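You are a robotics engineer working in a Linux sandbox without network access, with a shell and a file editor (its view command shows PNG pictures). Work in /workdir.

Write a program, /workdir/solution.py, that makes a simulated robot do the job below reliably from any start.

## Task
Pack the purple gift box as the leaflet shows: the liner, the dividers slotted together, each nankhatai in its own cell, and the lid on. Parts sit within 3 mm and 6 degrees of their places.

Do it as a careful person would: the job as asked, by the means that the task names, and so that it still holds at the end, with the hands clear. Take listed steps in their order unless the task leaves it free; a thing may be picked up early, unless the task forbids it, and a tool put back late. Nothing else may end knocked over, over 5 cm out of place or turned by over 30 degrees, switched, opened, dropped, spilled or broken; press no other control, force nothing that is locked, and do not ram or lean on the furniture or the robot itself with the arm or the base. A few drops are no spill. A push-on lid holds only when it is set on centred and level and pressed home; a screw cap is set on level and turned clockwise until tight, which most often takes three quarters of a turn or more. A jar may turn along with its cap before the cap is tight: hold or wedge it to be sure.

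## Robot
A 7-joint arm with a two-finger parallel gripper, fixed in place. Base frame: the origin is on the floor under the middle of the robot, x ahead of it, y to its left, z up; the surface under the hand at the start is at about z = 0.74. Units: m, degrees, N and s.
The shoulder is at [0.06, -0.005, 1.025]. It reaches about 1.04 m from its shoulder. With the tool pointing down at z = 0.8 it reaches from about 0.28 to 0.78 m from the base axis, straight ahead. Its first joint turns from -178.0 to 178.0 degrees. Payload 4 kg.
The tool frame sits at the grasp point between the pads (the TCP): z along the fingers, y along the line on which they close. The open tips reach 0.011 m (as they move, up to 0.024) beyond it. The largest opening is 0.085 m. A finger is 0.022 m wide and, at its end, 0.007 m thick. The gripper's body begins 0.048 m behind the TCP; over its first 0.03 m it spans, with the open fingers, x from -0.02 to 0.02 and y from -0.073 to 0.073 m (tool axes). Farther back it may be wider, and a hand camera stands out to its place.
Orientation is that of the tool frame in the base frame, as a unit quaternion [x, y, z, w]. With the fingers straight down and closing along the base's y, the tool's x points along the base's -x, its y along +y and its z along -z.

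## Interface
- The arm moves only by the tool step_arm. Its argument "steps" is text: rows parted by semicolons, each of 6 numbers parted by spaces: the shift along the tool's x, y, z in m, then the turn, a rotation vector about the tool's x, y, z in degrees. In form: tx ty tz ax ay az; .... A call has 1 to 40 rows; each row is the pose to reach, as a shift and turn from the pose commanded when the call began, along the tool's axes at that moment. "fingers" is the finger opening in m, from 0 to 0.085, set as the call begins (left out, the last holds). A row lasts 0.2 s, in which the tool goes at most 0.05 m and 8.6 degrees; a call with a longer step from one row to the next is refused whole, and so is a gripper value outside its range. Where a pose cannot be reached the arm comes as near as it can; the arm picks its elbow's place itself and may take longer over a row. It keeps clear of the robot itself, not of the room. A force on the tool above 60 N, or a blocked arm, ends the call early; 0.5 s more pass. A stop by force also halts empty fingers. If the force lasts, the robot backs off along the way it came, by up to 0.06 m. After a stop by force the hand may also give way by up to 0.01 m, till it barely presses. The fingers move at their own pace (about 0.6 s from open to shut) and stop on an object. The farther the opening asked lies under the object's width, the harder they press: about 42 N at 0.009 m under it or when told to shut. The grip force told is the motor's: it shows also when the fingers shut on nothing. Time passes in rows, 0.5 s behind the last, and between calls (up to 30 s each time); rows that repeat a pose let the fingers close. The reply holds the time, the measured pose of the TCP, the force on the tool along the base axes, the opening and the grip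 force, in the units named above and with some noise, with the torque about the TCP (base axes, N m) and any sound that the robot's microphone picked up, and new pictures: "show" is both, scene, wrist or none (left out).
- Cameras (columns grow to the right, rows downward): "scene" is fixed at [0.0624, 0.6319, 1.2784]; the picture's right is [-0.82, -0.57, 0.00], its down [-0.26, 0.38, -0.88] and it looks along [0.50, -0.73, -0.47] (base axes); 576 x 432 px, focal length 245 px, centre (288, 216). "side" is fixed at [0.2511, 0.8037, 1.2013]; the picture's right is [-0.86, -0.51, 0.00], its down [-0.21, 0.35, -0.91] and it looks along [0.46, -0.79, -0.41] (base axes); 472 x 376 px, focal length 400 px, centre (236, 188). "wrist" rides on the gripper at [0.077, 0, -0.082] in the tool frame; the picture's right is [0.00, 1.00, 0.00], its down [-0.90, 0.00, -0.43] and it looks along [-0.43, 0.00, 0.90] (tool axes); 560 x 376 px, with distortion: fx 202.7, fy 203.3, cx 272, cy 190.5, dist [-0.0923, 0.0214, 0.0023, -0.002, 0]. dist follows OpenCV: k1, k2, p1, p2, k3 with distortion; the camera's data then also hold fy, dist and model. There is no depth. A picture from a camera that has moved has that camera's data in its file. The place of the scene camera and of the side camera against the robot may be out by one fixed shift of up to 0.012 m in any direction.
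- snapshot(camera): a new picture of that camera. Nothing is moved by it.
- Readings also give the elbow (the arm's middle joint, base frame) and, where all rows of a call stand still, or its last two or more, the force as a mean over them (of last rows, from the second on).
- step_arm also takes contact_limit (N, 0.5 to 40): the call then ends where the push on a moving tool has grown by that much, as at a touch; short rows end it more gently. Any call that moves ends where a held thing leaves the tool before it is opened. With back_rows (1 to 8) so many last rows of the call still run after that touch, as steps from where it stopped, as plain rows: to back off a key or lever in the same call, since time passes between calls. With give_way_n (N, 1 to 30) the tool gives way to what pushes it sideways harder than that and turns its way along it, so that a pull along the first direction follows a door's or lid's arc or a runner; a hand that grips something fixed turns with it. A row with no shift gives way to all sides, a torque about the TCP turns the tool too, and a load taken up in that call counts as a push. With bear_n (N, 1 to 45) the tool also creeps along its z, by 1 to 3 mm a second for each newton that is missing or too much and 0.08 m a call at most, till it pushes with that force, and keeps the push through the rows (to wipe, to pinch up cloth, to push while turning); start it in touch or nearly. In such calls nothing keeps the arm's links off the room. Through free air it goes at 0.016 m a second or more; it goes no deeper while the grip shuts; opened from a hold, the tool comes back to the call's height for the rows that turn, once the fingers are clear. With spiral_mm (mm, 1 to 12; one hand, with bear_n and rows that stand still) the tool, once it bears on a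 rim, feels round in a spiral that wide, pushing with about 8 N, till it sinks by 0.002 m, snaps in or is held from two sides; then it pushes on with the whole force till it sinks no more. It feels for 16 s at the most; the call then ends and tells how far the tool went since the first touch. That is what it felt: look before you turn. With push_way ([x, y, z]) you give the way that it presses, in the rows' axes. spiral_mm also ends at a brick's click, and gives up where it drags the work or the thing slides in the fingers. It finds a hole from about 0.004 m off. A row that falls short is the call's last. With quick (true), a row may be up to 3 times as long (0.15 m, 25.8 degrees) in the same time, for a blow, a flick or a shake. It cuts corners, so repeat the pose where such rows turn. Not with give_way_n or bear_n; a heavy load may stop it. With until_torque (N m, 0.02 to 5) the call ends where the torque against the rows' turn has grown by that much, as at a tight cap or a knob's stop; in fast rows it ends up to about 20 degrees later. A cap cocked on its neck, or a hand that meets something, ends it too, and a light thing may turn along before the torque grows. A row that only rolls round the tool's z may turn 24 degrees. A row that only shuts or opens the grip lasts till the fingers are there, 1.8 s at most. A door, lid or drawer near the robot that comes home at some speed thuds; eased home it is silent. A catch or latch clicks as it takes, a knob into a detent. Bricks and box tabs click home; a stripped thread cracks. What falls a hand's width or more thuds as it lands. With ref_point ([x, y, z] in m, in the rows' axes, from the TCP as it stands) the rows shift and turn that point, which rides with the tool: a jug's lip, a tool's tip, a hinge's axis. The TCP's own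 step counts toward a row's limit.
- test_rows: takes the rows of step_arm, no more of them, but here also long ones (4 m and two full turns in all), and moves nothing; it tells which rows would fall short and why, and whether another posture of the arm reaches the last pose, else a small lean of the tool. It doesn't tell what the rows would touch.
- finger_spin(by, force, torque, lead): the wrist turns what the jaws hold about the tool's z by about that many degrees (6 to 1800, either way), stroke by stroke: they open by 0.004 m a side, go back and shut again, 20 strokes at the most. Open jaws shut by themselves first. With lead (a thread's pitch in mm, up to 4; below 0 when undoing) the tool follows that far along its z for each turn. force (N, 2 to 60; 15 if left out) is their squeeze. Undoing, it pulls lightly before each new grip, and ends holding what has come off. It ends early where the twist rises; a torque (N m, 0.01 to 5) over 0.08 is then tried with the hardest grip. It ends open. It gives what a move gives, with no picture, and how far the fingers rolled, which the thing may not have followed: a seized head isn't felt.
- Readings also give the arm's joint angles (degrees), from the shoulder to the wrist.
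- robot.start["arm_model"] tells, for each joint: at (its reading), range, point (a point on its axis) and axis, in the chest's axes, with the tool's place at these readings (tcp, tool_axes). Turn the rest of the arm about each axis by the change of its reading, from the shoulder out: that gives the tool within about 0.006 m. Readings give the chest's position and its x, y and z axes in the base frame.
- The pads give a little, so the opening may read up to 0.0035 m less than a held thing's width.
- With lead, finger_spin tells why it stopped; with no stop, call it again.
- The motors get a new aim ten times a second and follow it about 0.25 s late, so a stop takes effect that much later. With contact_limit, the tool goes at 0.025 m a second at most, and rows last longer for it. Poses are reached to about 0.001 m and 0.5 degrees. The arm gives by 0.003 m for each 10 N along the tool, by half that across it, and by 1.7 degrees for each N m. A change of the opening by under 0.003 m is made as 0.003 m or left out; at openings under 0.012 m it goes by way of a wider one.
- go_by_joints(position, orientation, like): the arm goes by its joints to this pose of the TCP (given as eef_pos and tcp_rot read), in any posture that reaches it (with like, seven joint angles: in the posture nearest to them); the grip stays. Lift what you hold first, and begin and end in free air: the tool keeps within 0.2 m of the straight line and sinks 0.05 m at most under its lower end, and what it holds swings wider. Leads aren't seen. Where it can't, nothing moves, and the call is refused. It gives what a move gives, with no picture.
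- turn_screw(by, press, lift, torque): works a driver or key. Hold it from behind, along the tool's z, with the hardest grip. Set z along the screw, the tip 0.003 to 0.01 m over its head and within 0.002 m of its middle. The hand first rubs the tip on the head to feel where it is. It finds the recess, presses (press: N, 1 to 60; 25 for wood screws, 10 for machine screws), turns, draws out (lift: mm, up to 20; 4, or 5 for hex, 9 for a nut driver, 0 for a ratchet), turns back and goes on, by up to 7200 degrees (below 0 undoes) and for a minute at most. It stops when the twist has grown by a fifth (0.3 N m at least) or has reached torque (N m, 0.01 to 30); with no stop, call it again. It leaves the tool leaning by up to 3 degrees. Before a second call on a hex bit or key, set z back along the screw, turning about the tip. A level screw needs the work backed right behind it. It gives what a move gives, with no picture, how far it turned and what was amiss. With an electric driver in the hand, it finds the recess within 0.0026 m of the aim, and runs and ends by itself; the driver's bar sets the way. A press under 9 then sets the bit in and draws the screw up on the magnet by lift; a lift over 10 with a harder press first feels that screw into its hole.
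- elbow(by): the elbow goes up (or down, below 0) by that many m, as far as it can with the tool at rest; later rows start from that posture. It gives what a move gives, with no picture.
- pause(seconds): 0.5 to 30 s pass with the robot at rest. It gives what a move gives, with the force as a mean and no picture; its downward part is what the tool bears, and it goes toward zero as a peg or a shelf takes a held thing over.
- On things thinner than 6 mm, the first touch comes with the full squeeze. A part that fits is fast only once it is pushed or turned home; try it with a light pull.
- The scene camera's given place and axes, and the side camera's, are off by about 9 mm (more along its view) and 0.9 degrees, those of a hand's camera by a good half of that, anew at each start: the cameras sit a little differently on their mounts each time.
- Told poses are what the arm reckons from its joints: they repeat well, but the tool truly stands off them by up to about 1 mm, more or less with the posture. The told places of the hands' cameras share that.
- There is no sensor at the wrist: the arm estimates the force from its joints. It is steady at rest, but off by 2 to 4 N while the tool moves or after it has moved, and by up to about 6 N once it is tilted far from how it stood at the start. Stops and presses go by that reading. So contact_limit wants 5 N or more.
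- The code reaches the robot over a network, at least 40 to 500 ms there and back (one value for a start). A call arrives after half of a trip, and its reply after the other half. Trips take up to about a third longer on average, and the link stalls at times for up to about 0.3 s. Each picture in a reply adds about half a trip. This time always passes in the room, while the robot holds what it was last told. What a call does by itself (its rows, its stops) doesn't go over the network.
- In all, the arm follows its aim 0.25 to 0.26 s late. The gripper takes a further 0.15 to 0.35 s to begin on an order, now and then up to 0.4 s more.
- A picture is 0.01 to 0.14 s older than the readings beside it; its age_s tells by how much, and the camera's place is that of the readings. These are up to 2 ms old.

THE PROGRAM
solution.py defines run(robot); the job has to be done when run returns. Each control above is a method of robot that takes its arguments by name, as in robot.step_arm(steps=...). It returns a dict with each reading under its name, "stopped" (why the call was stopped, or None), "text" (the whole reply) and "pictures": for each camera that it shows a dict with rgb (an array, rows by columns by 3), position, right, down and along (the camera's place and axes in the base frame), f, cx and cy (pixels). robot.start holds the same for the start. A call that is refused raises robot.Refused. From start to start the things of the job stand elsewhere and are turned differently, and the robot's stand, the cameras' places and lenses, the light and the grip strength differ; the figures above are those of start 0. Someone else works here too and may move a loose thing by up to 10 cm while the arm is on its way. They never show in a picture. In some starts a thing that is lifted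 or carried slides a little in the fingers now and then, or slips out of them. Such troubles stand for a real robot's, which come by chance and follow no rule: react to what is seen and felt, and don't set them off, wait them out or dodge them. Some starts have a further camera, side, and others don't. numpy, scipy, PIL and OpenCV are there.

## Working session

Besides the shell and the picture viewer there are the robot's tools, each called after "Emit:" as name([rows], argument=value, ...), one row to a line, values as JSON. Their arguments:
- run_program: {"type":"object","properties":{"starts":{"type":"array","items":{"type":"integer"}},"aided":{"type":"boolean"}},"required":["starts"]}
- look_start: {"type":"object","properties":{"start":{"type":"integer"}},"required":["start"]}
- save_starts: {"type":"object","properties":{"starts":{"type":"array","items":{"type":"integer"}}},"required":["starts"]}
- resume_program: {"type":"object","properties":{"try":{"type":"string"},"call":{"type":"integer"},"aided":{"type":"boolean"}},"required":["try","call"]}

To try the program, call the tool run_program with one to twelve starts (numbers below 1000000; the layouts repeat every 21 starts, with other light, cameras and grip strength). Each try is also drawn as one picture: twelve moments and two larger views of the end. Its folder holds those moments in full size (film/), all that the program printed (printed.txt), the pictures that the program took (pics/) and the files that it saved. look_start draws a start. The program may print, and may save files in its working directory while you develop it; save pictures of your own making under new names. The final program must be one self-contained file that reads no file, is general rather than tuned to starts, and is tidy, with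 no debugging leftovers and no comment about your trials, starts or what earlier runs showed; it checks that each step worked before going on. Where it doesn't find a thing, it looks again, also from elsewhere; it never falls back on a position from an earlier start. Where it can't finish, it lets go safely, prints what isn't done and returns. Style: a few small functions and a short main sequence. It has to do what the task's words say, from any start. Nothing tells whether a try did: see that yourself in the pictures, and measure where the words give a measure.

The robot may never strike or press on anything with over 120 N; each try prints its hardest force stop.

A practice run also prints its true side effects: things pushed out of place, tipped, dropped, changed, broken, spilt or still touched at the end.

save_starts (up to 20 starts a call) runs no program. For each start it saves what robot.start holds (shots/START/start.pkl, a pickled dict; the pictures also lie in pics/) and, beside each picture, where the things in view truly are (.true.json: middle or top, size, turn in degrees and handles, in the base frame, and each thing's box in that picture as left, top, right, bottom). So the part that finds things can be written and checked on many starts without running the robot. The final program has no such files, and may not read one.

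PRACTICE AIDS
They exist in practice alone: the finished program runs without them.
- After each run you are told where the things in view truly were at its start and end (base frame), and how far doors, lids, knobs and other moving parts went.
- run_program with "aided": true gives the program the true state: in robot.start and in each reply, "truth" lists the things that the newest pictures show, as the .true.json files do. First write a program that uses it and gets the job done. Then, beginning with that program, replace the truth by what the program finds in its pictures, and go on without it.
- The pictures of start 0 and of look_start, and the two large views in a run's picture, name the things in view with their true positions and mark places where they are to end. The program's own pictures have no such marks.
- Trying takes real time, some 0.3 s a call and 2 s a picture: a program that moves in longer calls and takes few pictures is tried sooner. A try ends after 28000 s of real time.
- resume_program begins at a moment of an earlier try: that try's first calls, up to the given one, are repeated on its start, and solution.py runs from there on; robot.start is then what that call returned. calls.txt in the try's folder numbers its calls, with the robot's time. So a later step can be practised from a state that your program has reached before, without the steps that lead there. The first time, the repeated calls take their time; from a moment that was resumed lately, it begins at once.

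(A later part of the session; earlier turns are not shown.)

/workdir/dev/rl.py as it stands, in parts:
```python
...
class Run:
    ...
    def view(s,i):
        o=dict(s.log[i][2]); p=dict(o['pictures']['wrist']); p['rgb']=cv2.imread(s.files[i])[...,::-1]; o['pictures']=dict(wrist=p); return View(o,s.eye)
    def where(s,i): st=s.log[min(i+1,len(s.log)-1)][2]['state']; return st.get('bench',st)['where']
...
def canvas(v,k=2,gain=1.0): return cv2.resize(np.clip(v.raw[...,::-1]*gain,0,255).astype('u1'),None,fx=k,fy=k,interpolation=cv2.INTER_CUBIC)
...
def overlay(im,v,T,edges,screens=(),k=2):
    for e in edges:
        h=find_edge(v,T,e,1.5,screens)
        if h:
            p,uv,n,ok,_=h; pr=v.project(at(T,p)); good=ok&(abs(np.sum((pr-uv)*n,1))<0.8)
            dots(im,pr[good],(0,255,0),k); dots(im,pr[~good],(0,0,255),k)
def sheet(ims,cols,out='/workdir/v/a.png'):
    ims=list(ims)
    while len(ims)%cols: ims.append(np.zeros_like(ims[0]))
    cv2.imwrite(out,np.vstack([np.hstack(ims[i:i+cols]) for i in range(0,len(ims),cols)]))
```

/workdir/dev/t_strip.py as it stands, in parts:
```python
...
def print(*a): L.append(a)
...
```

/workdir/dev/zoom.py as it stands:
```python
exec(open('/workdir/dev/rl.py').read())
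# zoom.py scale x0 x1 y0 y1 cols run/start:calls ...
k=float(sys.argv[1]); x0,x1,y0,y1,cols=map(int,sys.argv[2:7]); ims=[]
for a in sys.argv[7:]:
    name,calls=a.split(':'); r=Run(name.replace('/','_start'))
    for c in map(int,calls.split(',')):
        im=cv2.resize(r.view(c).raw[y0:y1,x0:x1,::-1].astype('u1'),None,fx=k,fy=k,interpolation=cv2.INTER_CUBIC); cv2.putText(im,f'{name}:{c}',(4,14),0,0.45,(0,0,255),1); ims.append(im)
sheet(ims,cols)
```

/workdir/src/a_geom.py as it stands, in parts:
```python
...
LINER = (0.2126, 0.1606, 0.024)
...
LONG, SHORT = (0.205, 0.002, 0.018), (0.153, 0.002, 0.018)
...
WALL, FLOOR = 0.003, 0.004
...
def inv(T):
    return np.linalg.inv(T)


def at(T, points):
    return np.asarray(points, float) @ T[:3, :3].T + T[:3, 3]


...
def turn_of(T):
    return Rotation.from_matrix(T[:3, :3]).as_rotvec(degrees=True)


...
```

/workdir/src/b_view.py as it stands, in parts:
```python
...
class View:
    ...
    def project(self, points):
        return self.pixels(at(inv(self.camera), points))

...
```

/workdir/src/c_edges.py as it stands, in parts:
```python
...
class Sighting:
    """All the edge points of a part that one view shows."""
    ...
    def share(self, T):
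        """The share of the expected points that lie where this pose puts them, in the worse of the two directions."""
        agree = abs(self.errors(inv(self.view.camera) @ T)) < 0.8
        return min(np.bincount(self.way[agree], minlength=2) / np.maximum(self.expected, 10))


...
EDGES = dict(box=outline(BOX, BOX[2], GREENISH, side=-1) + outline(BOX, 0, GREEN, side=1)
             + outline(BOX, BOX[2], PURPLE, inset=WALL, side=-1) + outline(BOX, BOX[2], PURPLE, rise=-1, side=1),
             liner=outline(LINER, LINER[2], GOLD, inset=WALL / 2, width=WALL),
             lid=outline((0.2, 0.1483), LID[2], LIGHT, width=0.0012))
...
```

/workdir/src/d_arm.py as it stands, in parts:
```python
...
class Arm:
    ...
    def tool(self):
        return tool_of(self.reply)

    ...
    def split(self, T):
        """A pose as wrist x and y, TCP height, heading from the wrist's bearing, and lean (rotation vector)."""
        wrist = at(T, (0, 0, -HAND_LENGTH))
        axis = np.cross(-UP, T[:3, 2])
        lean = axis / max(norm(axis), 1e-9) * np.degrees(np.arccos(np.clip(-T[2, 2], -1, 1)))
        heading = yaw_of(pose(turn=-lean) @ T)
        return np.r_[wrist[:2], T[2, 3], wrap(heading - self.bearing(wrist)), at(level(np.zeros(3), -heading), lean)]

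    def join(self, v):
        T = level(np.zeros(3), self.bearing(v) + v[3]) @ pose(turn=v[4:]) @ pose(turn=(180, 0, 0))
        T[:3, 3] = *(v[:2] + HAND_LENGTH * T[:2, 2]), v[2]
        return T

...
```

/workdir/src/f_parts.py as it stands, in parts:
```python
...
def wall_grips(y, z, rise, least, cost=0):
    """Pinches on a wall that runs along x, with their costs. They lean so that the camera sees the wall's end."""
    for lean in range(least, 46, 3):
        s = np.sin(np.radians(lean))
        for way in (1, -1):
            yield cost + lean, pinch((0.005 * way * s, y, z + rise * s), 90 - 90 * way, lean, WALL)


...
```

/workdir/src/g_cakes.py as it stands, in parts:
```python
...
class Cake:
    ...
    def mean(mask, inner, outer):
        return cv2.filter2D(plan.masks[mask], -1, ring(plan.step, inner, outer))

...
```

```bash
cd /workdir && cat src/b_view.py src/c_edges.py; cat dev/ov.py
```

```text
# ---------------------------------------------------------------- pictures
class Eye:
    """The hand camera's mount and white balance, both refined while the job runs."""

    def __init__(self):
        self.told = self.mount = pose((0.077, 0, -0.0817), (0, -25.5, 0)) @ pose(turn=(0, 0, 90))
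        self.white = np.ones(3, np.float32)


def tool_of(reply):
    return pose(reply['eef_pos'], Rotation.from_quat(reply['tcp_rot']).as_rotvec(degrees=True))


def camera_of(picture):
    axes = np.c_[picture['right'], picture['down'], picture['along']]
    return pose(picture['position'], Rotation.from_matrix(axes).as_rotvec(degrees=True))


def chroma(rgb):
    """Log ratios red/green and blue/green, and the log of green."""
    logs = np.log(rgb + 6)
    return logs[..., 0] - logs[..., 1], logs[..., 2] - logs[..., 1], logs[..., 1]


class View:
    """A picture of the hand camera, with the tool's pose."""

    def __init__(self, reply, eye):
        self.picture, self.eye = reply['pictures']['wrist'], eye
        self.raw = self.picture['rgb'].astype(np.float32)
        self.gap = reply['finger_gap']
        self.reading = tool_of(reply)

    @property
    def tool(self):
        T = camera_of(self.picture) @ inv(self.eye.told)  # the camera's axes are told more finely
        T[:3, 3] = self.reading[:3, 3]
        return T

    @property
    def camera(self):
        return self.tool @ self.eye.mount

    @property
    def rgb(self):
        return (self.raw + 6) * self.eye.white - 6

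    def pixels(self, local):
        """Pixels of points given in the camera's frame; far outside for those behind it."""
        p = self.picture
        depth = np.maximum(local[..., 2], 1e-3)
        x, y = local[..., 0] / depth, local[..., 1] / depth
        k1, k2, p1, p2, k3 = p.get('dist', np.zeros(5))
        r = x * x + y * y
        s = 1 + r * (k1 + r * (k2 + r * k3))
        return np.stack([p['cx'] + p['f'] * (x * s + 2 * p1 * x * y + p2 * (r + 2 * x * x)),
                         p['cy'] + p.get('fy', p['f']) * (y * s + p1 * (r + 2 * y * y) + 2 * p2 * x * y)], -1)

    def project(self, points):
        return self.pixels(at(inv(self.camera), points))

    def framed(self, points, border=4):
        uv = self.project(points)
        return np.all((uv > border) & (uv < np.array(self.raw.shape[1::-1]) - 1 - border), -1)

    def sees(self, points, screens=(), border=4):
        """Which points are in the picture and hidden neither by the hand nor by screens (pose, blocks, margin)."""
        seen = self.framed(points, border)
        for T, blocks, margin in [(self.tool, hand_blocks(self.gap), 0.002), *screens]:
            seen[seen] = ~shadowed(self.camera[:3, 3], points[seen], T, blocks, margin)
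        return seen

    def hand_mask(self):
        """The pixels that the hand covers, and the picture's border."""
        mask = np.ones(self.raw.shape[:2], np.uint8)
        mask[2:-2, 2:-2] = 0
        for block in hand_blocks(self.gap):
            points = at(self.tool, np.stack(np.meshgrid(*np.linspace(*block, 6).T), -1).reshape(-1, 3))
            if (near := self.framed(points, -60)).any():
                cv2.fillConvexPoly(mask, cv2.convexHull(np.int32(self.project(points[near]))), 1)
        return cv2.dilate(mask, np.ones((5, 5))) > 0

    def sample(self, image, points):
        uv = np.clip(self.project(points), -9, 9999).astype(np.float32)
        return cv2.remap(image, uv[..., 0], uv[..., 1], cv2.INTER_LINEAR, borderMode=cv2.BORDER_REPLICATE)

    def tones(self, blur):
        """The picture's chroma, its light as against the table's, and where the table shows."""
        a, b, light = chroma(np.maximum(cv2.GaussianBlur(self.rgb, (0, 0), blur), 0))
        table = (np.hypot(a + 0.15, b + 0.07) < 0.1) & (a < -0.07) & (light > 3.5)
        return a, b, light - (np.median(light[table]) if table.sum() > 2000 else 4.8), table

    def colours(self):
        """Masks of the colours that the things have."""
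        a, b, light, table = self.tones(0.8)
        return dict(
            table=table,
            purple=(a > 0.15) & (b > 0.3 * a) & (light < -0.25),
            gold=(b < -0.35) & (a > -0.02) & (a < -0.3 * b),
            brass=(b < -0.2) & (a > -0.02),
            knob=(b < -0.8) & (a > 0.25),
            wood=(a > 0.1) & (b < -1.05 * a) & (b > -3 * a) & (b > -0.7),
            pistachio=(b < -0.3) & (a < -0.02),
            rose=(a > 0.2) & (b > -0.25 * a) & ((b < 0.3 * a) & (light > -0.7) | (a > 0.55) & (b < 0.45 * a)),
            cocoa=(a > 0.14) & (b < -0.3 * a) & (b > -1.05 * a) & (light < -0.1))


def balance(eye, views):
    """Sets the white balance by the table top, the greenest of the large things."""
    a, b, light = chroma(np.concatenate([cv2.blur(v.raw, (5, 5))[::3, ::3] for v in views]))
    a, b = a[light > 3.8], b[light > 3.8]
    green = abs(a + b / 2 - np.percentile(a + b / 2, 8)) < 0.05
    eye.white = np.exp([-0.15 - np.median(a[green]), 0, -0.07 - np.median(b[green])]).astype(np.float32)


class Plan:
    """Colour masks of several views, laid over a level plane and seen from above."""

    def __init__(self, views, centre, half, height, step, screens=()):
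        self.step = step
        ticks = np.arange(-half, half, step)
        x, y = np.meshgrid(centre[0] + ticks, centre[1] + ticks)
        self.points = np.dstack([x, y, np.full_like(x, height)])
        self.masks, total = {}, 1e-6
        for view in views:
            weight = view.sees(self.points, screens) / norm(self.points - view.camera[:3, 3]) ** 6
            total = total + weight
            for name, mask in view.colours().items():
                self.masks[name] = self.masks.get(name, 0) + weight * view.sample(mask.astype(np.float32), self.points)
        self.masks = {name: (mask / total).astype(np.float32) for name, mask in self.masks.items()}
        self.seen = (total > 1e-5).astype(np.float32)

    def rectangle(self, terms, size):
        """The level pose and score of the best match. A term is (image, from, to, weight): the image's mean
        over the band between these two distances outside the rectangle's outline."""
        n = int(np.hypot(*size[:2]) / 2 / self.step) + 8
        x, y = np.meshgrid(*[np.arange(-n, n + 1) * self.step] * 2)
        best = (None, -np.inf)
        for yaw in range(0, 180, 3):
            c, s = np.cos(np.radians(yaw)), np.sin(np.radians(yaw))
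            out = np.maximum(abs(c * x + s * y) - size[0] / 2, abs(c * y - s * x) - size[1] / 2)
            score = 0
            for image, lo, hi, weight in terms:
                band = ((out > lo) & (out <= hi)).astype(np.float32)
                score = score + weight * cv2.filter2D(image, -1, band / band.sum(), borderType=cv2.BORDER_CONSTANT)
            i = np.unravel_index(score.argmax(), score.shape)
            if score[i] > best[1]:
                best = (level((*self.points[i][:2], TABLE), yaw), score[i])
        return best

    def find(self, name):
        m = self.masks
        size, least, terms = {
            'box': (BOX, 0.7, [(m['purple'], -1, 0, 1), (m['purple'], 0.004, 0.016, -0.5), (m['knob'], -1, -0.06, -3)]),
            'lid': (LID, 0.9, [(m['purple'], -0.05, 0, 1), (m['purple'], 0.004, 0.016, -0.5), (m['knob'], -1, -0.06, 2)]),
            'liner': (LINER, 0.5, [(m['brass'], -0.007, 0.004, 1), (m['brass'], -1, -0.025, -1)]),
            'rack': (RACK, 0.4, [(m['wood'], -1, 0, 1), (m['wood'], 0.004, 0.016, -1), (m['table'], 0.004, 0.016, 0.2)]),
        }[name]
        T, score = self.rectangle(terms, size)
        print('   find', name, '%.2f' % score)  #D
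        return T if score > least else None


# ---------------------------------------------------------------- fitting parts to their edges
GREEN, GREENISH, GOLD, WHITE = (0, 1, 0), (-0.6, 1, -0.4), (1, 0, -0.5), (0, 0, 1)
PURPLE, LIGHT, PAPER = (0.7, 0, 0.7), (0.3, 0.4, 0.3), (1, -0.6, 0)


class Edge:
    """Points on a part's edge. The channel rises toward `across`; with a width, it is a bright strip.
    The edge counts only where the camera is at least `slant` off it toward `side`."""

    def __init__(self, points, along, across, channel, width=0.0, side=(0, 0, 0), slant=0.01):
        self.points = np.array(points, float).reshape(-1, 3)
        self.along, self.across, self.side = (np.array(v, float) for v in (along, across, side))
        self.channel, self.width, self.slant = np.array(channel, np.float32), width, slant * norm(self.side)


def outline(size, z, channel, inset=0.0, rise=1, side=0, width=0.0):
    """The four sides of a rectangle; rise and side are +1 for outward and -1 for inward."""
    edges = []
    for out in np.array([(1, 0, 0), (-1, 0, 0), (0, 1, 0), (0, -1, 0)]):
        along = np.cross(UP, out)
        reach, half = abs(out[:2]) @ size[:2] / 2 - inset, abs(along[:2]) @ size[:2] / 2 - inset - 0.007
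        points = out * reach + UP * z + np.outer(np.linspace(-half, half, int(half / 0.002)), along)
        edges.append(Edge(points, along, out * rise, channel, width, out * side))
    return edges


def find_edge(view, T, edge, window, screens):
    """Looks across an edge for it: the part's points that are in sight, where they show, the normals
    in the picture, which of them were found, and whether they run along x."""
    world, R = at(T, edge.points), T[:3, :3]
    keep = (view.camera[:3, 3] - world) @ R @ edge.side >= edge.slant
    keep[keep] = view.sees(world[keep], screens)
    if not keep.any():
        return None
    world = world[keep]
    uv = view.project(world)
    tangent = view.project(world + 1e-4 * R @ edge.along) - uv
    tangent /= norm(tangent)[:, None]
    normal = tangent[:, ::-1] * (1, -1)
    scale = np.sum((view.project(world + 1e-4 * R @ edge.across) - uv) * normal, 1) / 1e-4
    normal *= np.sign(scale)[:, None]
    half = np.maximum(abs(scale) * edge.width / 2, 0.9) * (edge.width > 0)
    steps = np.arange(-window, window + 0.01, 0.25)
    image = view.rgb @ edge.channel

    def slope(shift):
        s = np.arange(-window - 2, window + 2.01, 0.25) + shift[:, None]
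        grid = (uv[:, None, None] + s[..., None, None] * normal[:, None, None]
                + np.arange(-1, 2)[:, None] * tangent[:, None, None])
        profile = map_coordinates(image, [grid[..., 1], grid[..., 0]], order=1, mode='nearest').mean(2)
        return 4 * gaussian_filter1d(profile, 2, axis=1, order=1)[:, 8:-8]

    flanks = [slope(-half), -slope(half)] if edge.width else [slope(half)]
    score = np.min(flanks, 0) + 0.3 * np.mean(flanks, 0)
    peak = (score * (1 - 0.3 * (steps / window) ** 2)).argmax(1)
    rows, offset, found = np.arange(len(uv)), 0, True
    for flank in flanks:
        near = np.where(abs(np.arange(len(steps)) - peak[:, None]) <= 3, flank, -np.inf).argmax(1)
        i = np.clip(near, 1, len(steps) - 2)
        a, b, c = flank[rows, i - 1], flank[rows, i], flank[rows, i + 1]
        found = found & (b > 2.5) & (b >= a) & (b >= c)
        offset = offset + (steps[i] + np.clip(0.125 * (a - c) / np.minimum(a - 2 * b + c, -1e-6), -0.2, 0.2))
    uv += normal * (offset / len(flanks))[:, None]
    return edge.points[keep], uv, normal, found, np.full(len(uv), edge.along[0] != 0)


class Sighting:
    """All the edge points of a part that one view shows."""

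    def __init__(self, view, T, edges, window, screens=()):
        hits = [h for h in (find_edge(view, T, e, window, screens) for e in edges) if h]
        hits.append((np.zeros((0, 3)), np.zeros((0, 2)), np.zeros((0, 2)), np.zeros(0, bool), np.zeros(0, bool)))
        points, uv, normal, found, way = (np.concatenate(column) for column in zip(*hits))
        self.view, self.expected = view, np.bincount(way, minlength=2)
        self.points, self.uv, self.normal, self.way = points[found], uv[found], normal[found], way[found]

    def errors(self, in_camera):
        return np.sum((self.view.pixels(at(in_camera, self.points)) - self.uv) * self.normal, 1)

    def share(self, T):
        """The share of the expected points that lie where this pose puts them, in the worse of the two directions."""
        agree = abs(self.errors(inv(self.view.camera) @ T)) < 0.8
        return min(np.bincount(self.way[agree], minlength=2) / np.maximum(self.expected, 10))


def nudge(x):
    """A pose from millimetres and degrees."""
    x = np.asarray(x)
    return pose(x[..., :3] / 1000, x[..., 3:6])


def solve(errors, x, slack, window):
    """Robust least squares of pixel errors, with x held near zero within its slack."""
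    scale = max(0.25, window / 6)

    def cost(x):
        e = errors(x)
        return np.r_[np.sign(e) * np.sqrt(np.log1p((e / scale) ** 2)) * scale, x / slack]
    return least_squares(cost, x, x_scale=np.minimum(slack, 1), max_nfev=15).x


FLAT = np.array([30, 30, 1e-3, 1e-3, 1e-3, 10])  # how far a part may be off (mm, degrees) when it lies on something
LOOSE = np.array([30, 30, 20, 10, 10, 10])
NARROW, WIDE = (7, 4, 2, 1.5), (14, 7, 4, 2, 1.5)  # how far from where they are expected edges are sought (px)
SURE, SEEN = 0.75, 0.36  # shares of a part's edge points: beyond doubt, and enough


def fit(view, T, edges, slack=FLAT, screens=(), windows=NARROW):
    """The pose near T that best explains a part's edges, and the share of edge points that agree."""
    x, in_camera = np.zeros(6), inv(view.camera) @ T
    for window in windows:
        sighting = Sighting(view, T @ nudge(x), edges, window, screens)
        x = solve(lambda x: sighting.errors(in_camera @ nudge(x)), x, slack, window)
    return T @ nudge(x), sighting.share(T @ nudge(x))


def best_fit(fits):
    return max(fits, key=lambda result: result[1])


def divider_edges(size):
    """The ends of a standing divider's top, and that edge of it which is away from the camera."""
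    half, top = size[0] / 2, size[2]
    x = np.arange(0.008 - half, half - 0.007, 0.002)
    line = np.outer(x[abs(wrap(x - (size == SHORT) * PITCH / 2, PITCH)) > 0.005], (1, 0, 0)) + top * UP
    return ([Edge([(s * half, 0, top)] * 10, (0, 1, 0), (-s, 0, 0), WHITE) for s in (-1, 1)]
            + [Edge(line + (0, s * 0.0011, 0), (1, 0, 0), (0, -s, 0), WHITE, side=(0, -s, 0), slant=0) for s in (-1, 1)])


def leaflet_edges():
    half = LEAFLET[0] / 2
    sides = [Edge((end * half, 0, 0) + np.outer(np.linspace(0.01, 0.15, 30), SLOPE), SLOPE, (-end, 0, 0), PAPER)
             for end in (-1, 1)]
    return sides + [Edge(np.outer(np.linspace(-half, half, 80), (1, 0, 0)), (1, 0, 0), SLOPE, PAPER)]


EDGES = dict(box=outline(BOX, BOX[2], GREENISH, side=-1) + outline(BOX, 0, GREEN, side=1)
             + outline(BOX, BOX[2], PURPLE, inset=WALL, side=-1) + outline(BOX, BOX[2], PURPLE, rise=-1, side=1),
             liner=outline(LINER, LINER[2], GOLD, inset=WALL / 2, width=WALL),
             lid=outline((0.2, 0.1483), LID[2], LIGHT, width=0.0012))


def calibrate(eye, views, parts):
    """Refines the camera's mount from views of parts (pose, edges) on the table.
    Gives the parts' poses and the share of edge points that agree."""
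    x = np.zeros(7 + 3 * len(parts))
    slack = np.r_[30, 30, 30, 3, 3, 3, 3, [30, 30, 10] * len(parts)]
    tools = [view.tool for view in views]

    def poses(x):
        return [T @ nudge([dx, dy, x[6], 0, 0, yaw]) for (T, _), (dx, dy, yaw) in zip(parts, x[7:].reshape(-1, 3))]

    def errors(x):
        mount, placed = eye.told @ nudge(x), poses(x)
        return np.concatenate([s.errors(inv(tool @ mount) @ T)
                               for tool, row in zip(tools, sightings) for s, T in zip(row, placed)])

    for window in (12, 8, 5, 3, 2, 1.5):
        sightings = [[Sighting(view, T, edges, window) for T, (_, edges) in zip(poses(x), parts)] for view in views]
        x = solve(errors, x, slack, window)
        eye.mount = eye.told @ nudge(x)
    return poses(x), min(row[0].share(poses(x)[0]) for row in sightings)
exec(open('/workdir/dev/rl.py').read())
# ov.py cols scale run:call[:n] ...
cols,k=int(sys.argv[1]),float(sys.argv[2]); ims=[]
for a in sys.argv[3:]:
    name,calls=a.split(':'); r=Run(name.replace('/','_start'))
    for c in map(int,calls.split(',')):
        v=r.view(c); im=canvas(v,k)
        for call,T0,T,sh,es,slack,screens in r.fits:
            if call==c: overlay(im,v,T,r.edges(es),screens,k)
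        cv2.putText(im,f'{name}:{c}',(4,14),0,0.5,(0,0,255),1); ims.append(im)
sheet(ims,cols)
```

```bash
cd /workdir && python3 dev/ov.py 2 1.3 041/168:12,15 041/174:212,213
```

```text
(no output)
```

View /workdir/v/a.png

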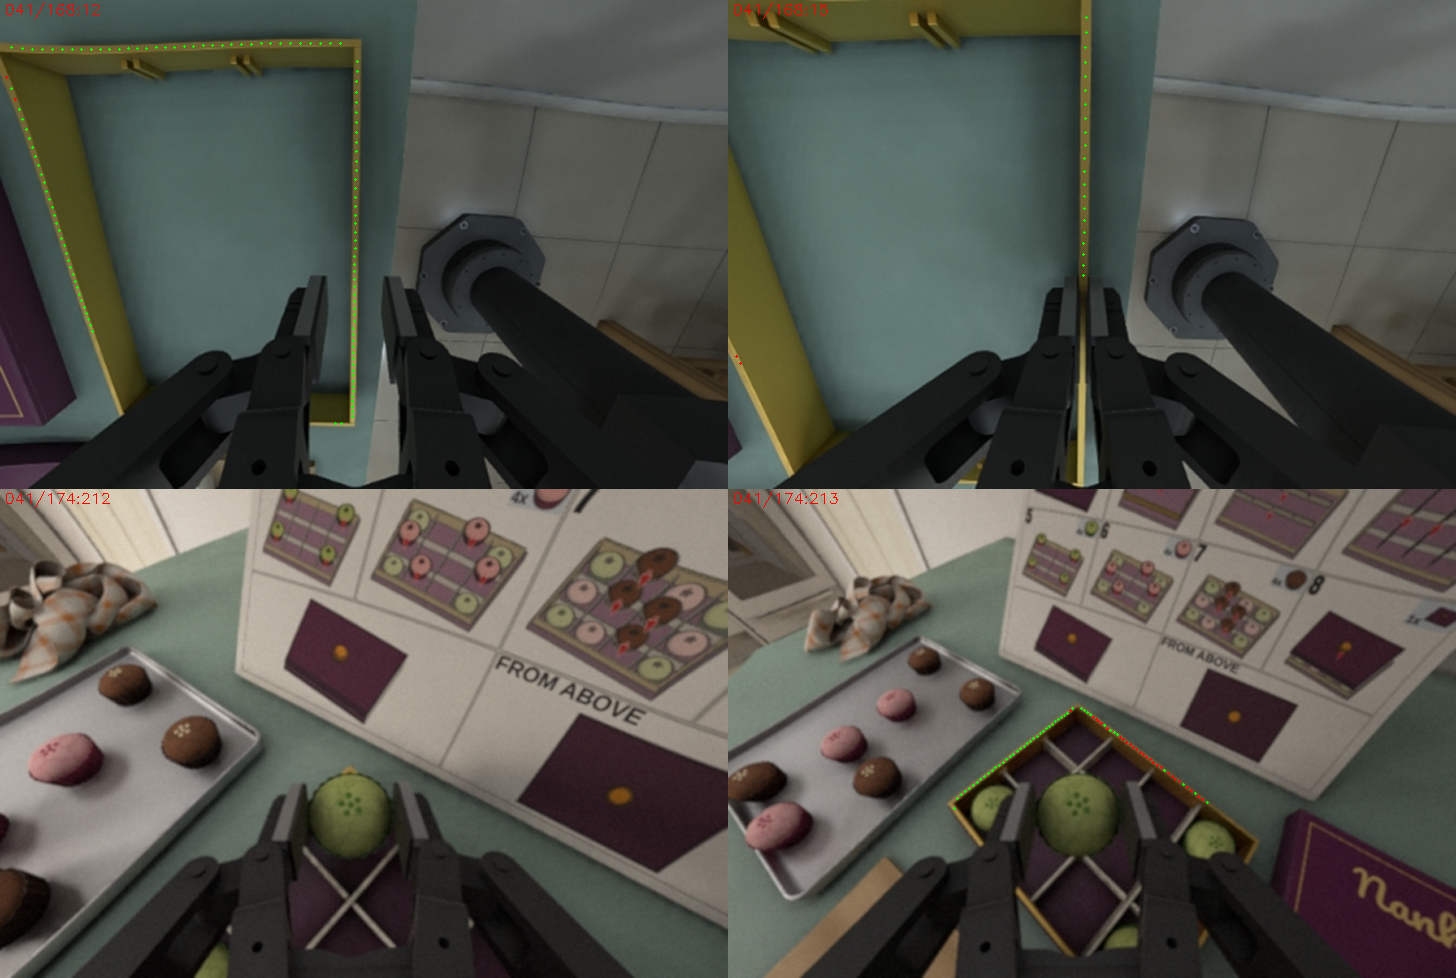

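```bash
cd /workdir && cat dev/rl.py; cat src/a_geom.py; python3 dev/zoom.py 6 190 430 140 330 1 041/174:213
```

```text
import sys,glob,pickle,json,numpy as np,cv2
np.set_printoptions(precision=3,suppress=True,linewidth=200)
for f in sorted(glob.glob('/workdir/src/*.py')): exec(compile(open(f).read(),f,'exec'))
class Run:
    def __init__(s,name):
        s.d=sorted(glob.glob(f'/workdir/runs/{name}'))[-1]; s.log=pickle.load(open(s.d+'/log.pkl','rb'))
        calls=[i for i,l in enumerate(s.log) if 'wrist' in l[2]['pictures']]; s.files=dict(zip(calls,sorted(glob.glob(s.d+'/pics/*_wrist.png'))))
        try: s.fits=pickle.load(open(s.d+'/fits.pkl','rb'))
        except Exception: s.fits=[]
        s.eye=Eye(); st=s.log[-1][2].get('state')
        if st: s.eye.__dict__.update(st['eye'])
    def view(s,i):
        o=dict(s.log[i][2]); p=dict(o['pictures']['wrist']); p['rgb']=cv2.imread(s.files[i])[...,::-1]; o['pictures']=dict(wrist=p); return View(o,s.eye)
    def where(s,i): st=s.log[min(i+1,len(s.log)-1)][2]['state']; return st.get('bench',st)['where']
    def bench(s,i):
        st=s.log[min(i+1,len(s.log)-1)][2]['state']
        class R: pass
        rob=R(); rob.start=dict(s.log[0][2]); arm=Arm(rob); arm.eye=s.eye; arm.reply=s.log[i][2]; arm.aim=arm.tool; b=Bench(arm); import copy; b.__dict__.update(copy.deepcopy(st['bench']))
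        for c in st['cakes']: k=Cake(c['flavour'],c['p']); k.__dict__.update(c); b.cakes.append(k)
        return b
    def edges(s,es):
        out=[]
        for e in es: x=Edge.__new__(Edge); x.__dict__.update(e); out.append(x if 'slant' in e else Edge(x.points,x.along[0],x.across[0],x.channel,x.width,x.side[0]))
        return out
def canvas(v,k=2,gain=1.0): return cv2.resize(np.clip(v.raw[...,::-1]*gain,0,255).astype('u1'),None,fx=k,fy=k,interpolation=cv2.INTER_CUBIC)
def dots(im,uv,col,k=2,r=1):
    for p in np.reshape(uv,(-1,2)): cv2.circle(im,(int(round((p[0]+.5)*k-.5)),int(round((p[1]+.5)*k-.5))),r,col,-1)
def overlay(im,v,T,edges,screens=(),k=2):
    for e in edges:
        h=find_edge(v,T,e,1.5,screens)
        if h:
            p,uv,n,ok,_=h; pr=v.project(at(T,p)); good=ok&(abs(np.sum((pr-uv)*n,1))<0.8)
            dots(im,pr[good],(0,255,0),k); dots(im,pr[~good],(0,0,255),k)
def sheet(ims,cols,out='/workdir/v/a.png'):
    ims=list(ims)
    while len(ims)%cols: ims.append(np.zeros_like(ims[0]))
    cv2.imwrite(out,np.vstack([np.hstack(ims[i:i+cols]) for i in range(0,len(ims),cols)]))
"""Packs the gift box: liner, long and short dividers, twelve nankhatai, lid."""
from contextlib import suppress
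from functools import cache
from itertools import product

import cv2
import numpy as np
from scipy.ndimage import gaussian_filter1d, map_coordinates
from scipy.optimize import least_squares
from scipy.spatial.transform import Rotation

# ---------------------------------------------------------------- the parts (m)
TABLE = 0.74
BOX = (0.220, 0.168, 0.016)
LINER = (0.2126, 0.1606, 0.024)
LID = (0.220, 0.168, 0.023)
LONG, SHORT = (0.205, 0.002, 0.018), (0.153, 0.002, 0.018)
RACK = (0.21, 0.13, 0.006)
LEAFLET = (0.427, 0.30)
SLOPE = np.array([0.0, 0.5, 0.866])  # up the leaflet's face, in its own frame
CAKE = (0.042, 0.042, 0.028)
WALL, FLOOR = 0.003, 0.004
PITCH = 0.052
UP = np.array([0.0, 0.0, 1.0])


class Trouble(Exception):
    """A step that did not work."""


# ---------------------------------------------------------------- poses as 4 x 4 matrices
def pose(p=(0, 0, 0), turn=(0, 0, 0)):
    """A shift and a turn (rotation vector, degrees), or an array of them."""
    p, turn = np.broadcast_arrays(np.asarray(p, float), np.asarray(turn, float))
    T = np.zeros((*p.shape[:-1], 4, 4))
    T[..., :3, :3] = Rotation.from_rotvec(turn.reshape(-1, 3).copy(), degrees=True).as_matrix().reshape(*p.shape, 3)
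    T[..., :3, 3], T[..., 3, 3] = p, 1
    return T


def level(p, yaw):
    return pose(p, np.multiply.outer(yaw, UP))


def hand(p, heading, lean=0.0):
    """The tool with its camera side toward heading, the fingers leaning that way from straight down."""
    return level(p, heading) @ pose(turn=(0, -lean, 0)) @ pose(turn=(180, 0, 0))


def pinch(p, heading, lean, gap):
    """The tool with its finger tips, at this opening, on either side of p."""
    return hand(p, heading, lean) @ pose((0, 0, -tip_of(gap)))


def inv(T):
    return np.linalg.inv(T)


def at(T, points):
    return np.asarray(points, float) @ T[:3, :3].T + T[:3, 3]


def raised(T, dz):
    return pose((0, 0, dz)) @ T


def turn_of(T):
    return Rotation.from_matrix(T[:3, :3]).as_rotvec(degrees=True)


def yaw_of(T):
    return np.degrees(np.arctan2(T[1, 0], T[0, 0]))


def tilt_of(T):
    return np.degrees(np.arccos(min(T[2, 2], 1.0)))


def wrap(angle, period=360.0):
    return (angle + period / 2) % period - period / 2


def norm(v):
    return np.linalg.norm(v, axis=-1)


def tip_of(gap):
    """How far the finger tips reach beyond the TCP at this opening."""
    return np.sqrt(0.0575 ** 2 - (gap / 2 - 0.0057) ** 2) - 0.033


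def hand_blocks(gap):
    """The fingers, their links and the palm as (low, high) corners in the tool frame."""
    y, z = gap / 2, tip_of(gap)
    blocks = [((-0.02, -0.04, -0.085), (0.02, 0.04, -0.048))]
    for x, y0, y1, z0, z1 in ((0.011, y, y + 0.008, z - 0.018, z), (0.011, y, y + 0.013, z - 0.036, z - 0.018),
                              (0.0195, y - 0.002, y + 0.03, z - 0.06, z - 0.036),
                              (0.0195, min(y, 0.012), 0.073, -0.085, z - 0.052)):
        blocks += [((-x, y0, z0), (x, y1, z1)), ((-x, -y1, z0), (x, -y0, z1))]
    return blocks


@cache
def hand_points(gap):
    """Points all over the hand, its camera and the wrist."""
    blocks = hand_blocks(gap) + [((0.04, -0.025, -0.115), (0.112, 0.025, -0.068)),
                                 ((-0.058, -0.02, -0.125), (0.04, 0.02, -0.082)),
                                 ((0.0, -0.046, -0.16), (0.085, 0.046, -0.125)),
                                 ((-0.042, -0.042, -0.3), (0.042, 0.042, -0.085))]
    points = []
    for low, high in blocks:
        spacing = 0.006 if high[2] > -0.02 else 0.014
        ticks = [np.linspace(a, b, 2 + int((b - a) / spacing)) for a, b in zip(low, high)]
        grid = np.stack(np.meshgrid(*ticks), -1).reshape(-1, 3)
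        points.append(grid[np.any((grid == low) | (grid == high), 1)])
    return np.concatenate(points)


def corners(size):
    return np.array([(x * size[0] / 2, y * size[1] / 2, 0) for x in (-1, 1) for y in (-1, 1)])


def solid_blocks(size):
    return [((-size[0] / 2, -size[1] / 2, 0), (size[0] / 2, size[1] / 2, size[2]))]


def wall_blocks(size):
    a, b, h = size[0] / 2, size[1] / 2, size[2]
    return [((-a, -b, 0), (a, WALL - b, h)), ((-a, b - WALL, 0), (a, b, h)),
            ((-a, -b, 0), (WALL - a, b, h)), ((a - WALL, -b, 0), (a, b, h))]


def shadowed(eye, points, T, blocks, margin):
    """Which points the blocks (in frame T) hide from the eye."""
    origin = at(inv(T), eye)
    way = at(inv(T), points) - origin + 1e-12
    hit = np.zeros(way.shape[:-1], bool)
    for low, high in blocks:
        a, b = (np.array(low) - margin - origin) / way, (np.array(high) + margin - origin) / way
        near, far = np.minimum(a, b).max(-1), np.maximum(a, b).min(-1)
        hit |= (near < far) & (near < 1) & (far > 0)
    return hit
```

View /workdir/v/a.png

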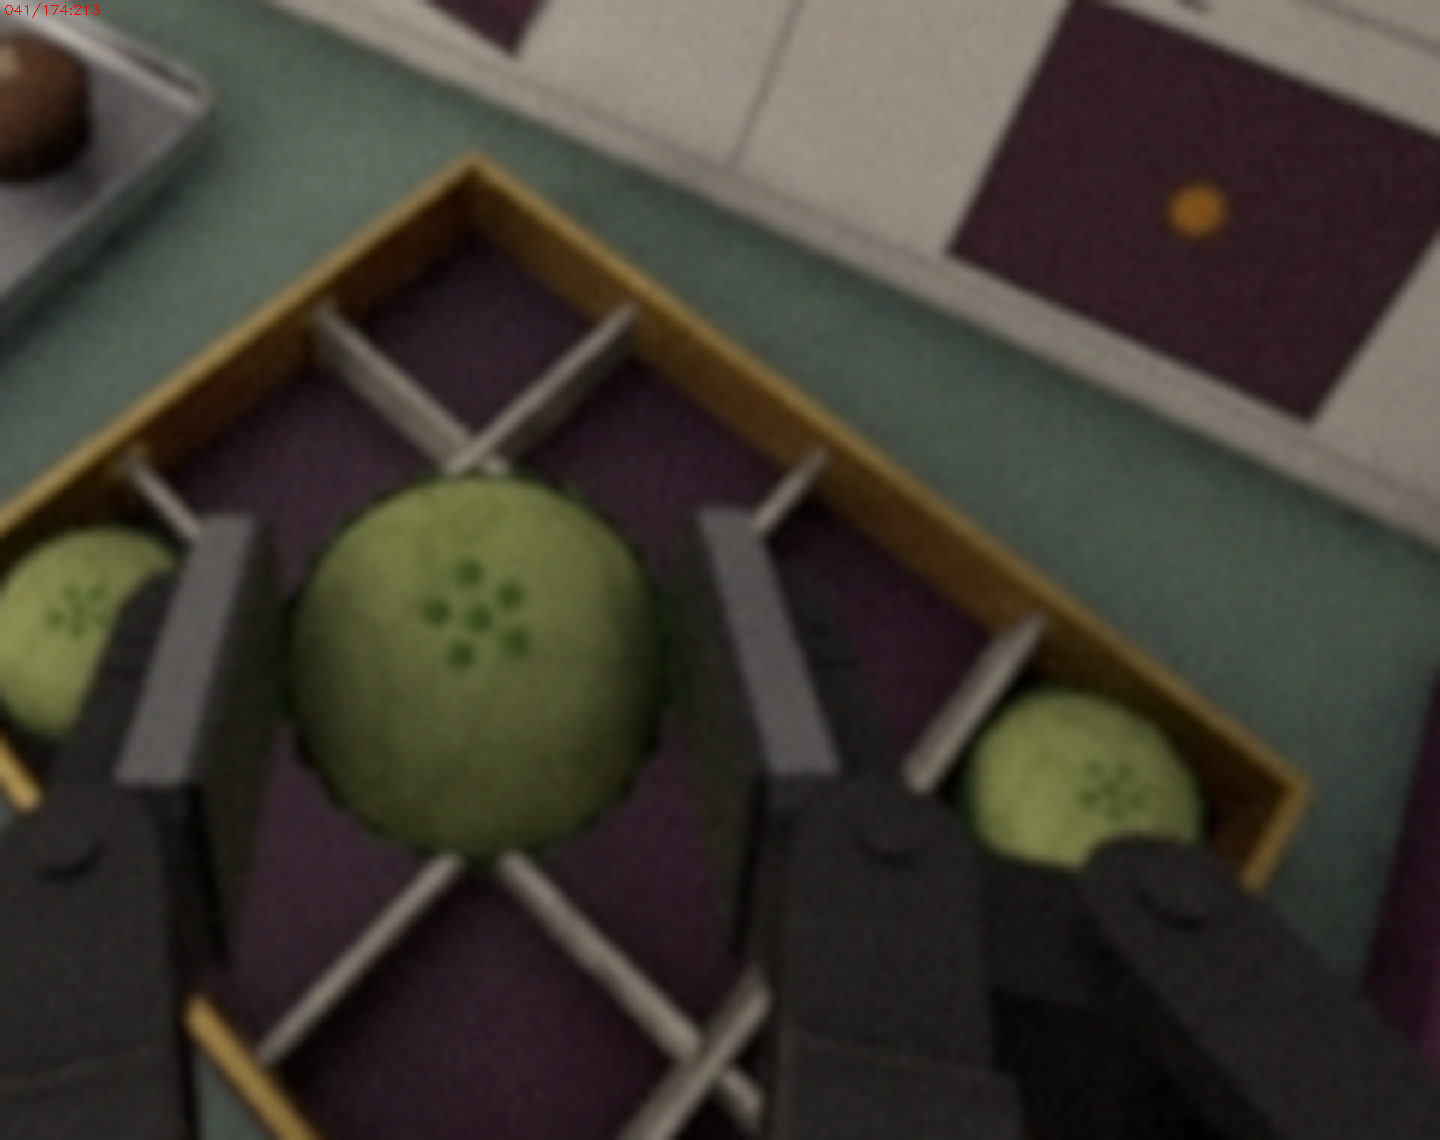

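```bash
cd /workdir && cat > dev/fov.py <<'E'
exec(open('/workdir/dev/rl.py').read())
seen={}
for d in sorted(glob.glob('/workdir/runs/0*'))[::-1]:
    s=int(d.split('start')[1])
    if s in seen or int(d[14:17])<20: continue
    try:
        r=Run(d[14:]); v=r.view(min(r.files)); assert not np.allclose(r.eye.mount,r.eye.told)
        seen[s]=v
    except Exception as e: continue
print(len(seen))
F=np.array([(v.picture['f'],v.picture['cx'],v.picture['cy'],*(inv(v.eye.told)@v.eye.mount)[:3,3]*1e3,*turn_of(inv(v.eye.told)@v.eye.mount)) for v in seen.values()])
print(F.min(0),F.mean(0),F.std(0),F.max(0),sep='\n')
def top(v,held,p): return v.project(at(v.tool@held,p))[...,1]
for lean in (9,12,15,18,21):
  for depth in (0.016,0.011):
    g=[g for c,g in wall_grips((LINER[1]-WALL)/2,LINER[2]-depth,0.011,lean)][0]; held=inv(g)
    P=np.array([(0.1048,y,0.024) for y in (0.07,0.05,0.03)])
    R=np.array([top(v,held,P) for v in seen.values()]); print('liner',lean,depth,R.min(0),R.mean(0),R.std(0))
for size in (LONG,SHORT):
  for lean in (18,21,24):
    g=[g for c,g in wall_grips(0,size[2]-0.013,0.009,lean)][0]; held=inv(g)
    R=np.array([top(v,held,np.array([(size[0]/2,0,size[2])])) for v in seen.values()]); print(size,lean,R.min(0),R.mean(0),R.std(0))
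E
OMP_NUM_THREADS=1 python3 dev/fov.py; grep -h -A8 "== liner" runs/03[35]*/notes.txt runs/041*/notes.txt | grep " held " | awk '{print $3}' | sort | uniq -c | head
```

```text
66
[202.7   272.    190.5    -4.761  -7.863 -12.538  -0.797  -0.698  -0.771]
[202.7   272.    190.5     0.931   0.068  -0.203   0.03   -0.019   0.015]
[0.    0.    0.    2.839 2.827 6.329 0.287 0.311 0.315]
[202.7   272.    190.5     9.077   6.758  15.839   0.634   0.636   0.604]
liner 9 0.016 [-5.899 -3.717 -0.762] [30.073 31.253 33.343] [11.983 11.78  11.545]
liner 9 0.011 [1.829 3.859 6.732] [35.093 36.158 38.076] [11.106 10.919 10.685]
liner 12 0.016 [2.441 4.438 7.278] [35.332 36.379 38.266] [10.987 10.804 10.573]
liner 12 0.011 [ 9.851 11.697 14.396] [40.378 41.322 43.047] [10.211 10.045  9.824]
liner 15 0.016 [10.527 12.344 15.008] [40.718 41.645 43.343] [10.102  9.94   9.722]
liner 15 0.011 [17.656 19.33  21.828] [45.767 46.604 48.152] [9.413 9.266 9.063]
liner 18 0.016 [18.376 20.025 22.488] [46.185 47.008 48.53 ] [9.314 9.17  8.97 ]
liner 18 0.011 [25.256 26.772 29.062] [51.221 51.965 53.35 ] [8.7   8.571 8.386]
liner 21 0.016 [26.005 27.498 29.756] [51.698 52.429 53.793] [8.611 8.484 8.302]
liner 21 0.011 [32.66  34.034 36.123] [56.711 57.372 58.612] [8.061 7.947 7.782]
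(0.205, 0.002, 0.018) 18 [26.105] [52.75] [8.857]
(0.205, 0.002, 0.018) 21 [33.113] [57.849] [8.226]
(0.205, 0.002, 0.018) 24 [39.979] [62.996] [7.657]
(0.153, 0.002, 0.018) 18 [80.042] [100.672] [6.88]
(0.153, 0.002, 0.018) 21 [83.14] [102.74] [6.558]
(0.153, 0.002, 0.018) 24 [86.45] [105.071] [6.251]
      1 0.00
      2 0.58
      2 0.62
      1 0.63
      2 0.68
      1 0.75
      1 0.78
      1 0.80
      1 0.82
      1 0.92
```

```bash
cd /workdir && cat > dev/tails.py <<'E'
import sys,glob,re,collections,numpy as np
D=collections.defaultdict(list)
for d in sorted(glob.glob('/workdir/runs/0*')):
    if int(d[14:17])<int(sys.argv[1]): continue
    try: L=open(d+'/notes.txt').read().splitlines()
    except Exception: continue
    if not any('== liner' in l for l in L): continue
    cur='survey'; best={}
    for l in L:
        t=l.split()
        if t[1]=='==': cur='cake' if 'nank' in l else ' '.join(t[2:]); continue
        tag=d[14:17]+'/'+d.split('start')[1]+':'+t[0][1:-1]
        def add(k,v):
            if k not in best or v<best[k][0]: best[k]=(v,tag)
        nums=[float(x) for x in re.findall(r'-?\d+\.\d*(?:e-?\d+)?',l)]
        if t[1] in('find','track'): 
            if nums[0]>0 : add((cur if t[1]=='track' else '',t[1],t[2]),nums[0])
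        elif t[1] in('held','take','true?','cal','leaflet'): add((cur,t[1]),nums[0])
        elif t[1]=='placed' and nums[0]>0.2: add((cur,t[1]),nums[0])
        elif t[1] in('again','in','landed') and 'False' not in l: add((cur,t[1]),nums[0])
        elif t[1]=='gap' and cur=='cake' and len(nums)>3: add((cur,t[1]),nums[2])
        elif t[1]=='cake': add((cur,'cake'),nums[8]); add((cur,'spot'),nums[6])
        elif t[1]=='divider': add(('','rack'),nums[1]/100); add(('','rackdiff'),(nums[1]-nums[2])/100)
    for k,v in best.items(): D[k].append(v)
for k,v in sorted(D.items()):
    v.sort(); print(' '.join(k).ljust(28),len(v),'med %.2f'%v[len(v)//2][0],' '.join('%.2f(%s)'%x for x in v[:4]))
E
python3 dev/tails.py 33
```

```text
 find box                    30 med 0.97 0.58(033/148:17) 0.92(033/156:4) 0.95(033/147:4) 0.95(033/158:4)
 find lid                    30 med 1.14 0.98(041/177:306) 1.02(035/161:262) 1.06(033/154:4) 1.10(033/156:4)
 find liner                  30 med 0.29 0.08(033/147:179) 0.08(033/150:162) 0.08(041/171:200) 0.08(041/174:245)
 find rack                   30 med 0.85 0.76(033/156:4) 0.77(041/168:4) 0.78(041/177:4) 0.80(035/160:4)
 rack                        29 med 0.41 0.38(033/154:26) 0.39(033/148:92) 0.40(033/158:89) 0.40(033/153:89)
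 rackdiff                    29 med 0.09 0.03(033/148:92) 0.07(033/152:45) 0.08(033/147:95) 0.08(041/173:57)
cake again                   29 med 0.86 0.79(033/153:252) 0.80(035/165:239) 0.80(041/174:188) 0.81(033/148:261)
cake cake                    29 med 0.85 0.68(041/174:305) 0.74(033/153:144) 0.76(033/158:146) 0.77(033/147:173)
cake gap                     29 med 352.08 0.81(041/174:162) 0.82(041/173:111) 0.84(041/177:266) 0.86(041/175:294)
cake in                      29 med 0.86 0.82(041/177:145) 0.83(033/153:111) 0.83(035/165:218) 0.84(041/173:146)
cake landed                  29 med 0.81 0.72(033/153:117) 0.73(041/174:170) 0.74(035/165:119) 0.74(035/162:131)
cake spot                    29 med 0.88 0.58(035/160:250) 0.62(033/153:184) 0.64(033/154:201) 0.74(041/177:192)
cake track liner             29 med 0.53 0.19(041/174:315) 0.30(033/147:249) 0.40(033/149:217) 0.40(035/161:138)
lid held                     28 med 0.79 0.59(033/154:283) 0.59(035/163:270) 0.60(033/147:301) 0.60(041/169:321)
lid take                     28 med 1.00 0.59(041/169:318) 0.60(033/147:298) 0.69(033/157:262) 0.70(033/152:313)
lid track lid                28 med 1.00 0.77(041/173:315) 0.79(041/172:285) 0.82(033/149:283) 0.88(035/163:266)
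lid track liner              28 med 1.00 0.40(041/177:312) 0.60(033/156:279) 0.80(035/161:268) 0.90(033/149:270)
lid true?                    28 med 1.00 1.00(033/147:310) 1.00(033/148:300) 1.00(033/149:283) 1.00(033/150:291)
liner held                   30 med 0.92 0.00(041/168:15) 0.58(033/154:15) 0.58(041/174:15) 0.62(033/148:15)
liner take                   30 med 1.00 0.59(033/148:12) 0.61(041/168:48) 0.77(033/149:12) 0.84(041/174:12)
liner track box              29 med 0.99 0.60(033/148:17) 0.78(033/154:17) 0.92(035/163:17) 0.94(033/158:17)
liner track liner            30 med 1.00 0.90(033/148:25) 0.97(041/174:24) 0.98(033/158:30) 1.00(033/147:11)
liner true?                  29 med 1.00 0.95(033/148:25) 0.98(033/153:26) 1.00(033/147:29) 1.00(033/149:25)
long divider held            29 med 1.00 0.97(033/153:33) 1.00(033/147:34) 1.00(033/148:30) 1.00(033/149:30)
long divider placed          29 med 1.00 0.50(033/147:44) 0.50(033/148:41) 0.50(033/149:39) 0.50(033/153:42)
long divider take            29 med 1.00 1.00(033/147:31) 1.00(033/148:27) 1.00(033/149:27) 1.00(033/150:29)
long divider track liner     29 med 1.00 0.59(033/148:48) 0.81(035/162:46) 0.85(041/174:105) 0.97(033/158:37)
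short divider held           29 med 1.00 0.96(035/165:77) 1.00(033/147:66) 1.00(033/148:65) 1.00(033/149:64)
short divider placed         29 med 1.00 0.69(035/165:70) 0.99(033/155:72) 1.00(033/147:76) 1.00(033/148:76)
short divider take           29 med 1.00 0.50(033/149:61) 0.50(033/153:75) 0.50(033/155:88) 0.50(035/165:91)
short divider track liner    29 med 1.00 0.67(035/160:131) 0.77(033/155:79) 0.91(033/148:119) 0.91(041/174:152)
survey cal                   30 med 0.84 0.09(041/171:10) 0.53(033/153:10) 0.58(041/174:10) 0.59(033/154:10)
survey leaflet               30 med 0.98 0.57(033/155:10) 0.57(033/157:10) 0.62(033/158:10) 0.62(033/150:10)
```

```bash
cd /workdir && head -16 runs/041_start171/notes.txt | cut -c1-160; grep -h "^\[[0-9]*\] cal" runs/0[234]*/notes.txt | awk '{printf "%.2f ", $3}' | tr ' ' '\n' | sort | head -24 | tr '\n' ' '; cat > dev/calv.py <<'E'
exec(open('/workdir/dev/rl.py').read())
r=Run(sys.argv[1].replace('/','_start')); c0=int(sys.argv[2]); last=int(sys.argv[3]) if len(sys.argv)>3 else c0+6
W=r.where(last); ims=[]
for c in range(c0,c0+6):
    v=r.view(c); im=canvas(v,1)
    for n in ('box','liner'): overlay(im,v,W[n],EDGES[n],(),1)
    s=Sighting(v,W['box'],EDGES['box'],1.5); print(c,s.expected,np.bincount(s.way,minlength=2),s.share(W['box']))
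    ims.append(im)
sheet(ims,3)
E
python3 dev/calv.py 041/171 5 20
```

```text
[4]    find box 0.95
[4]    find liner 0.81
[4]    find lid 1.16
[4]    find rack 0.87
[10] cal 0.09497206703910614 [ 2.56  -1.596 -4.348] [ 0.746 -0.103  0.74 ] 91.32833891869159
[15]    find box 0.98
[15]    find liner 0.88
[15]    find lid 1.17
[15]    find rack 0.85
[22] cal 0.8707865168539326 [ 2.521 -2.181 -4.179] [ 0.746 -0.103  0.74 ] 91.33188352309232
[22] leaflet 0.631578947368421 [ 0.885 -0.091  0.74 ] -85.33408117796115 178.33789
[22]    bare 1.78 [ 0.564 -0.396  0.74 ] 78.0
[22] == liner
[22]    elbow [-28.5, 59.3, -53.6, 57.6, 44.3, 81.4, 76.7]
[24]    track liner 1.00 [-0.39   0.414 -0.   ] 0.05 0.0
[24]    grip 31.8 [((0.538), ([-52.,  -0.,  -9.,   0.])), ((0.615), ([-84.,  -0.,  -9.,   0.]))]
0.09 0.50 0.53 0.53 0.53 0.55 0.56 0.56 0.57 0.57 0.57 0.58 0.58 0.59 0.62 0.64 0.65 0.66 0.66 0.66 0.67 0.67 0.69 0.70 5 [135 182] [ 80 114] 0.34615384615384615
6 [ 75 184] [ 43 113] 0.4266666666666667
7 [100 153] [38 81] 0.21
8 [145 145] [87 65] 0.3103448275862069
9 [ 95 167] [47 75] 0.2754491017964072
10 [114 100] [76 71] 0.53
```

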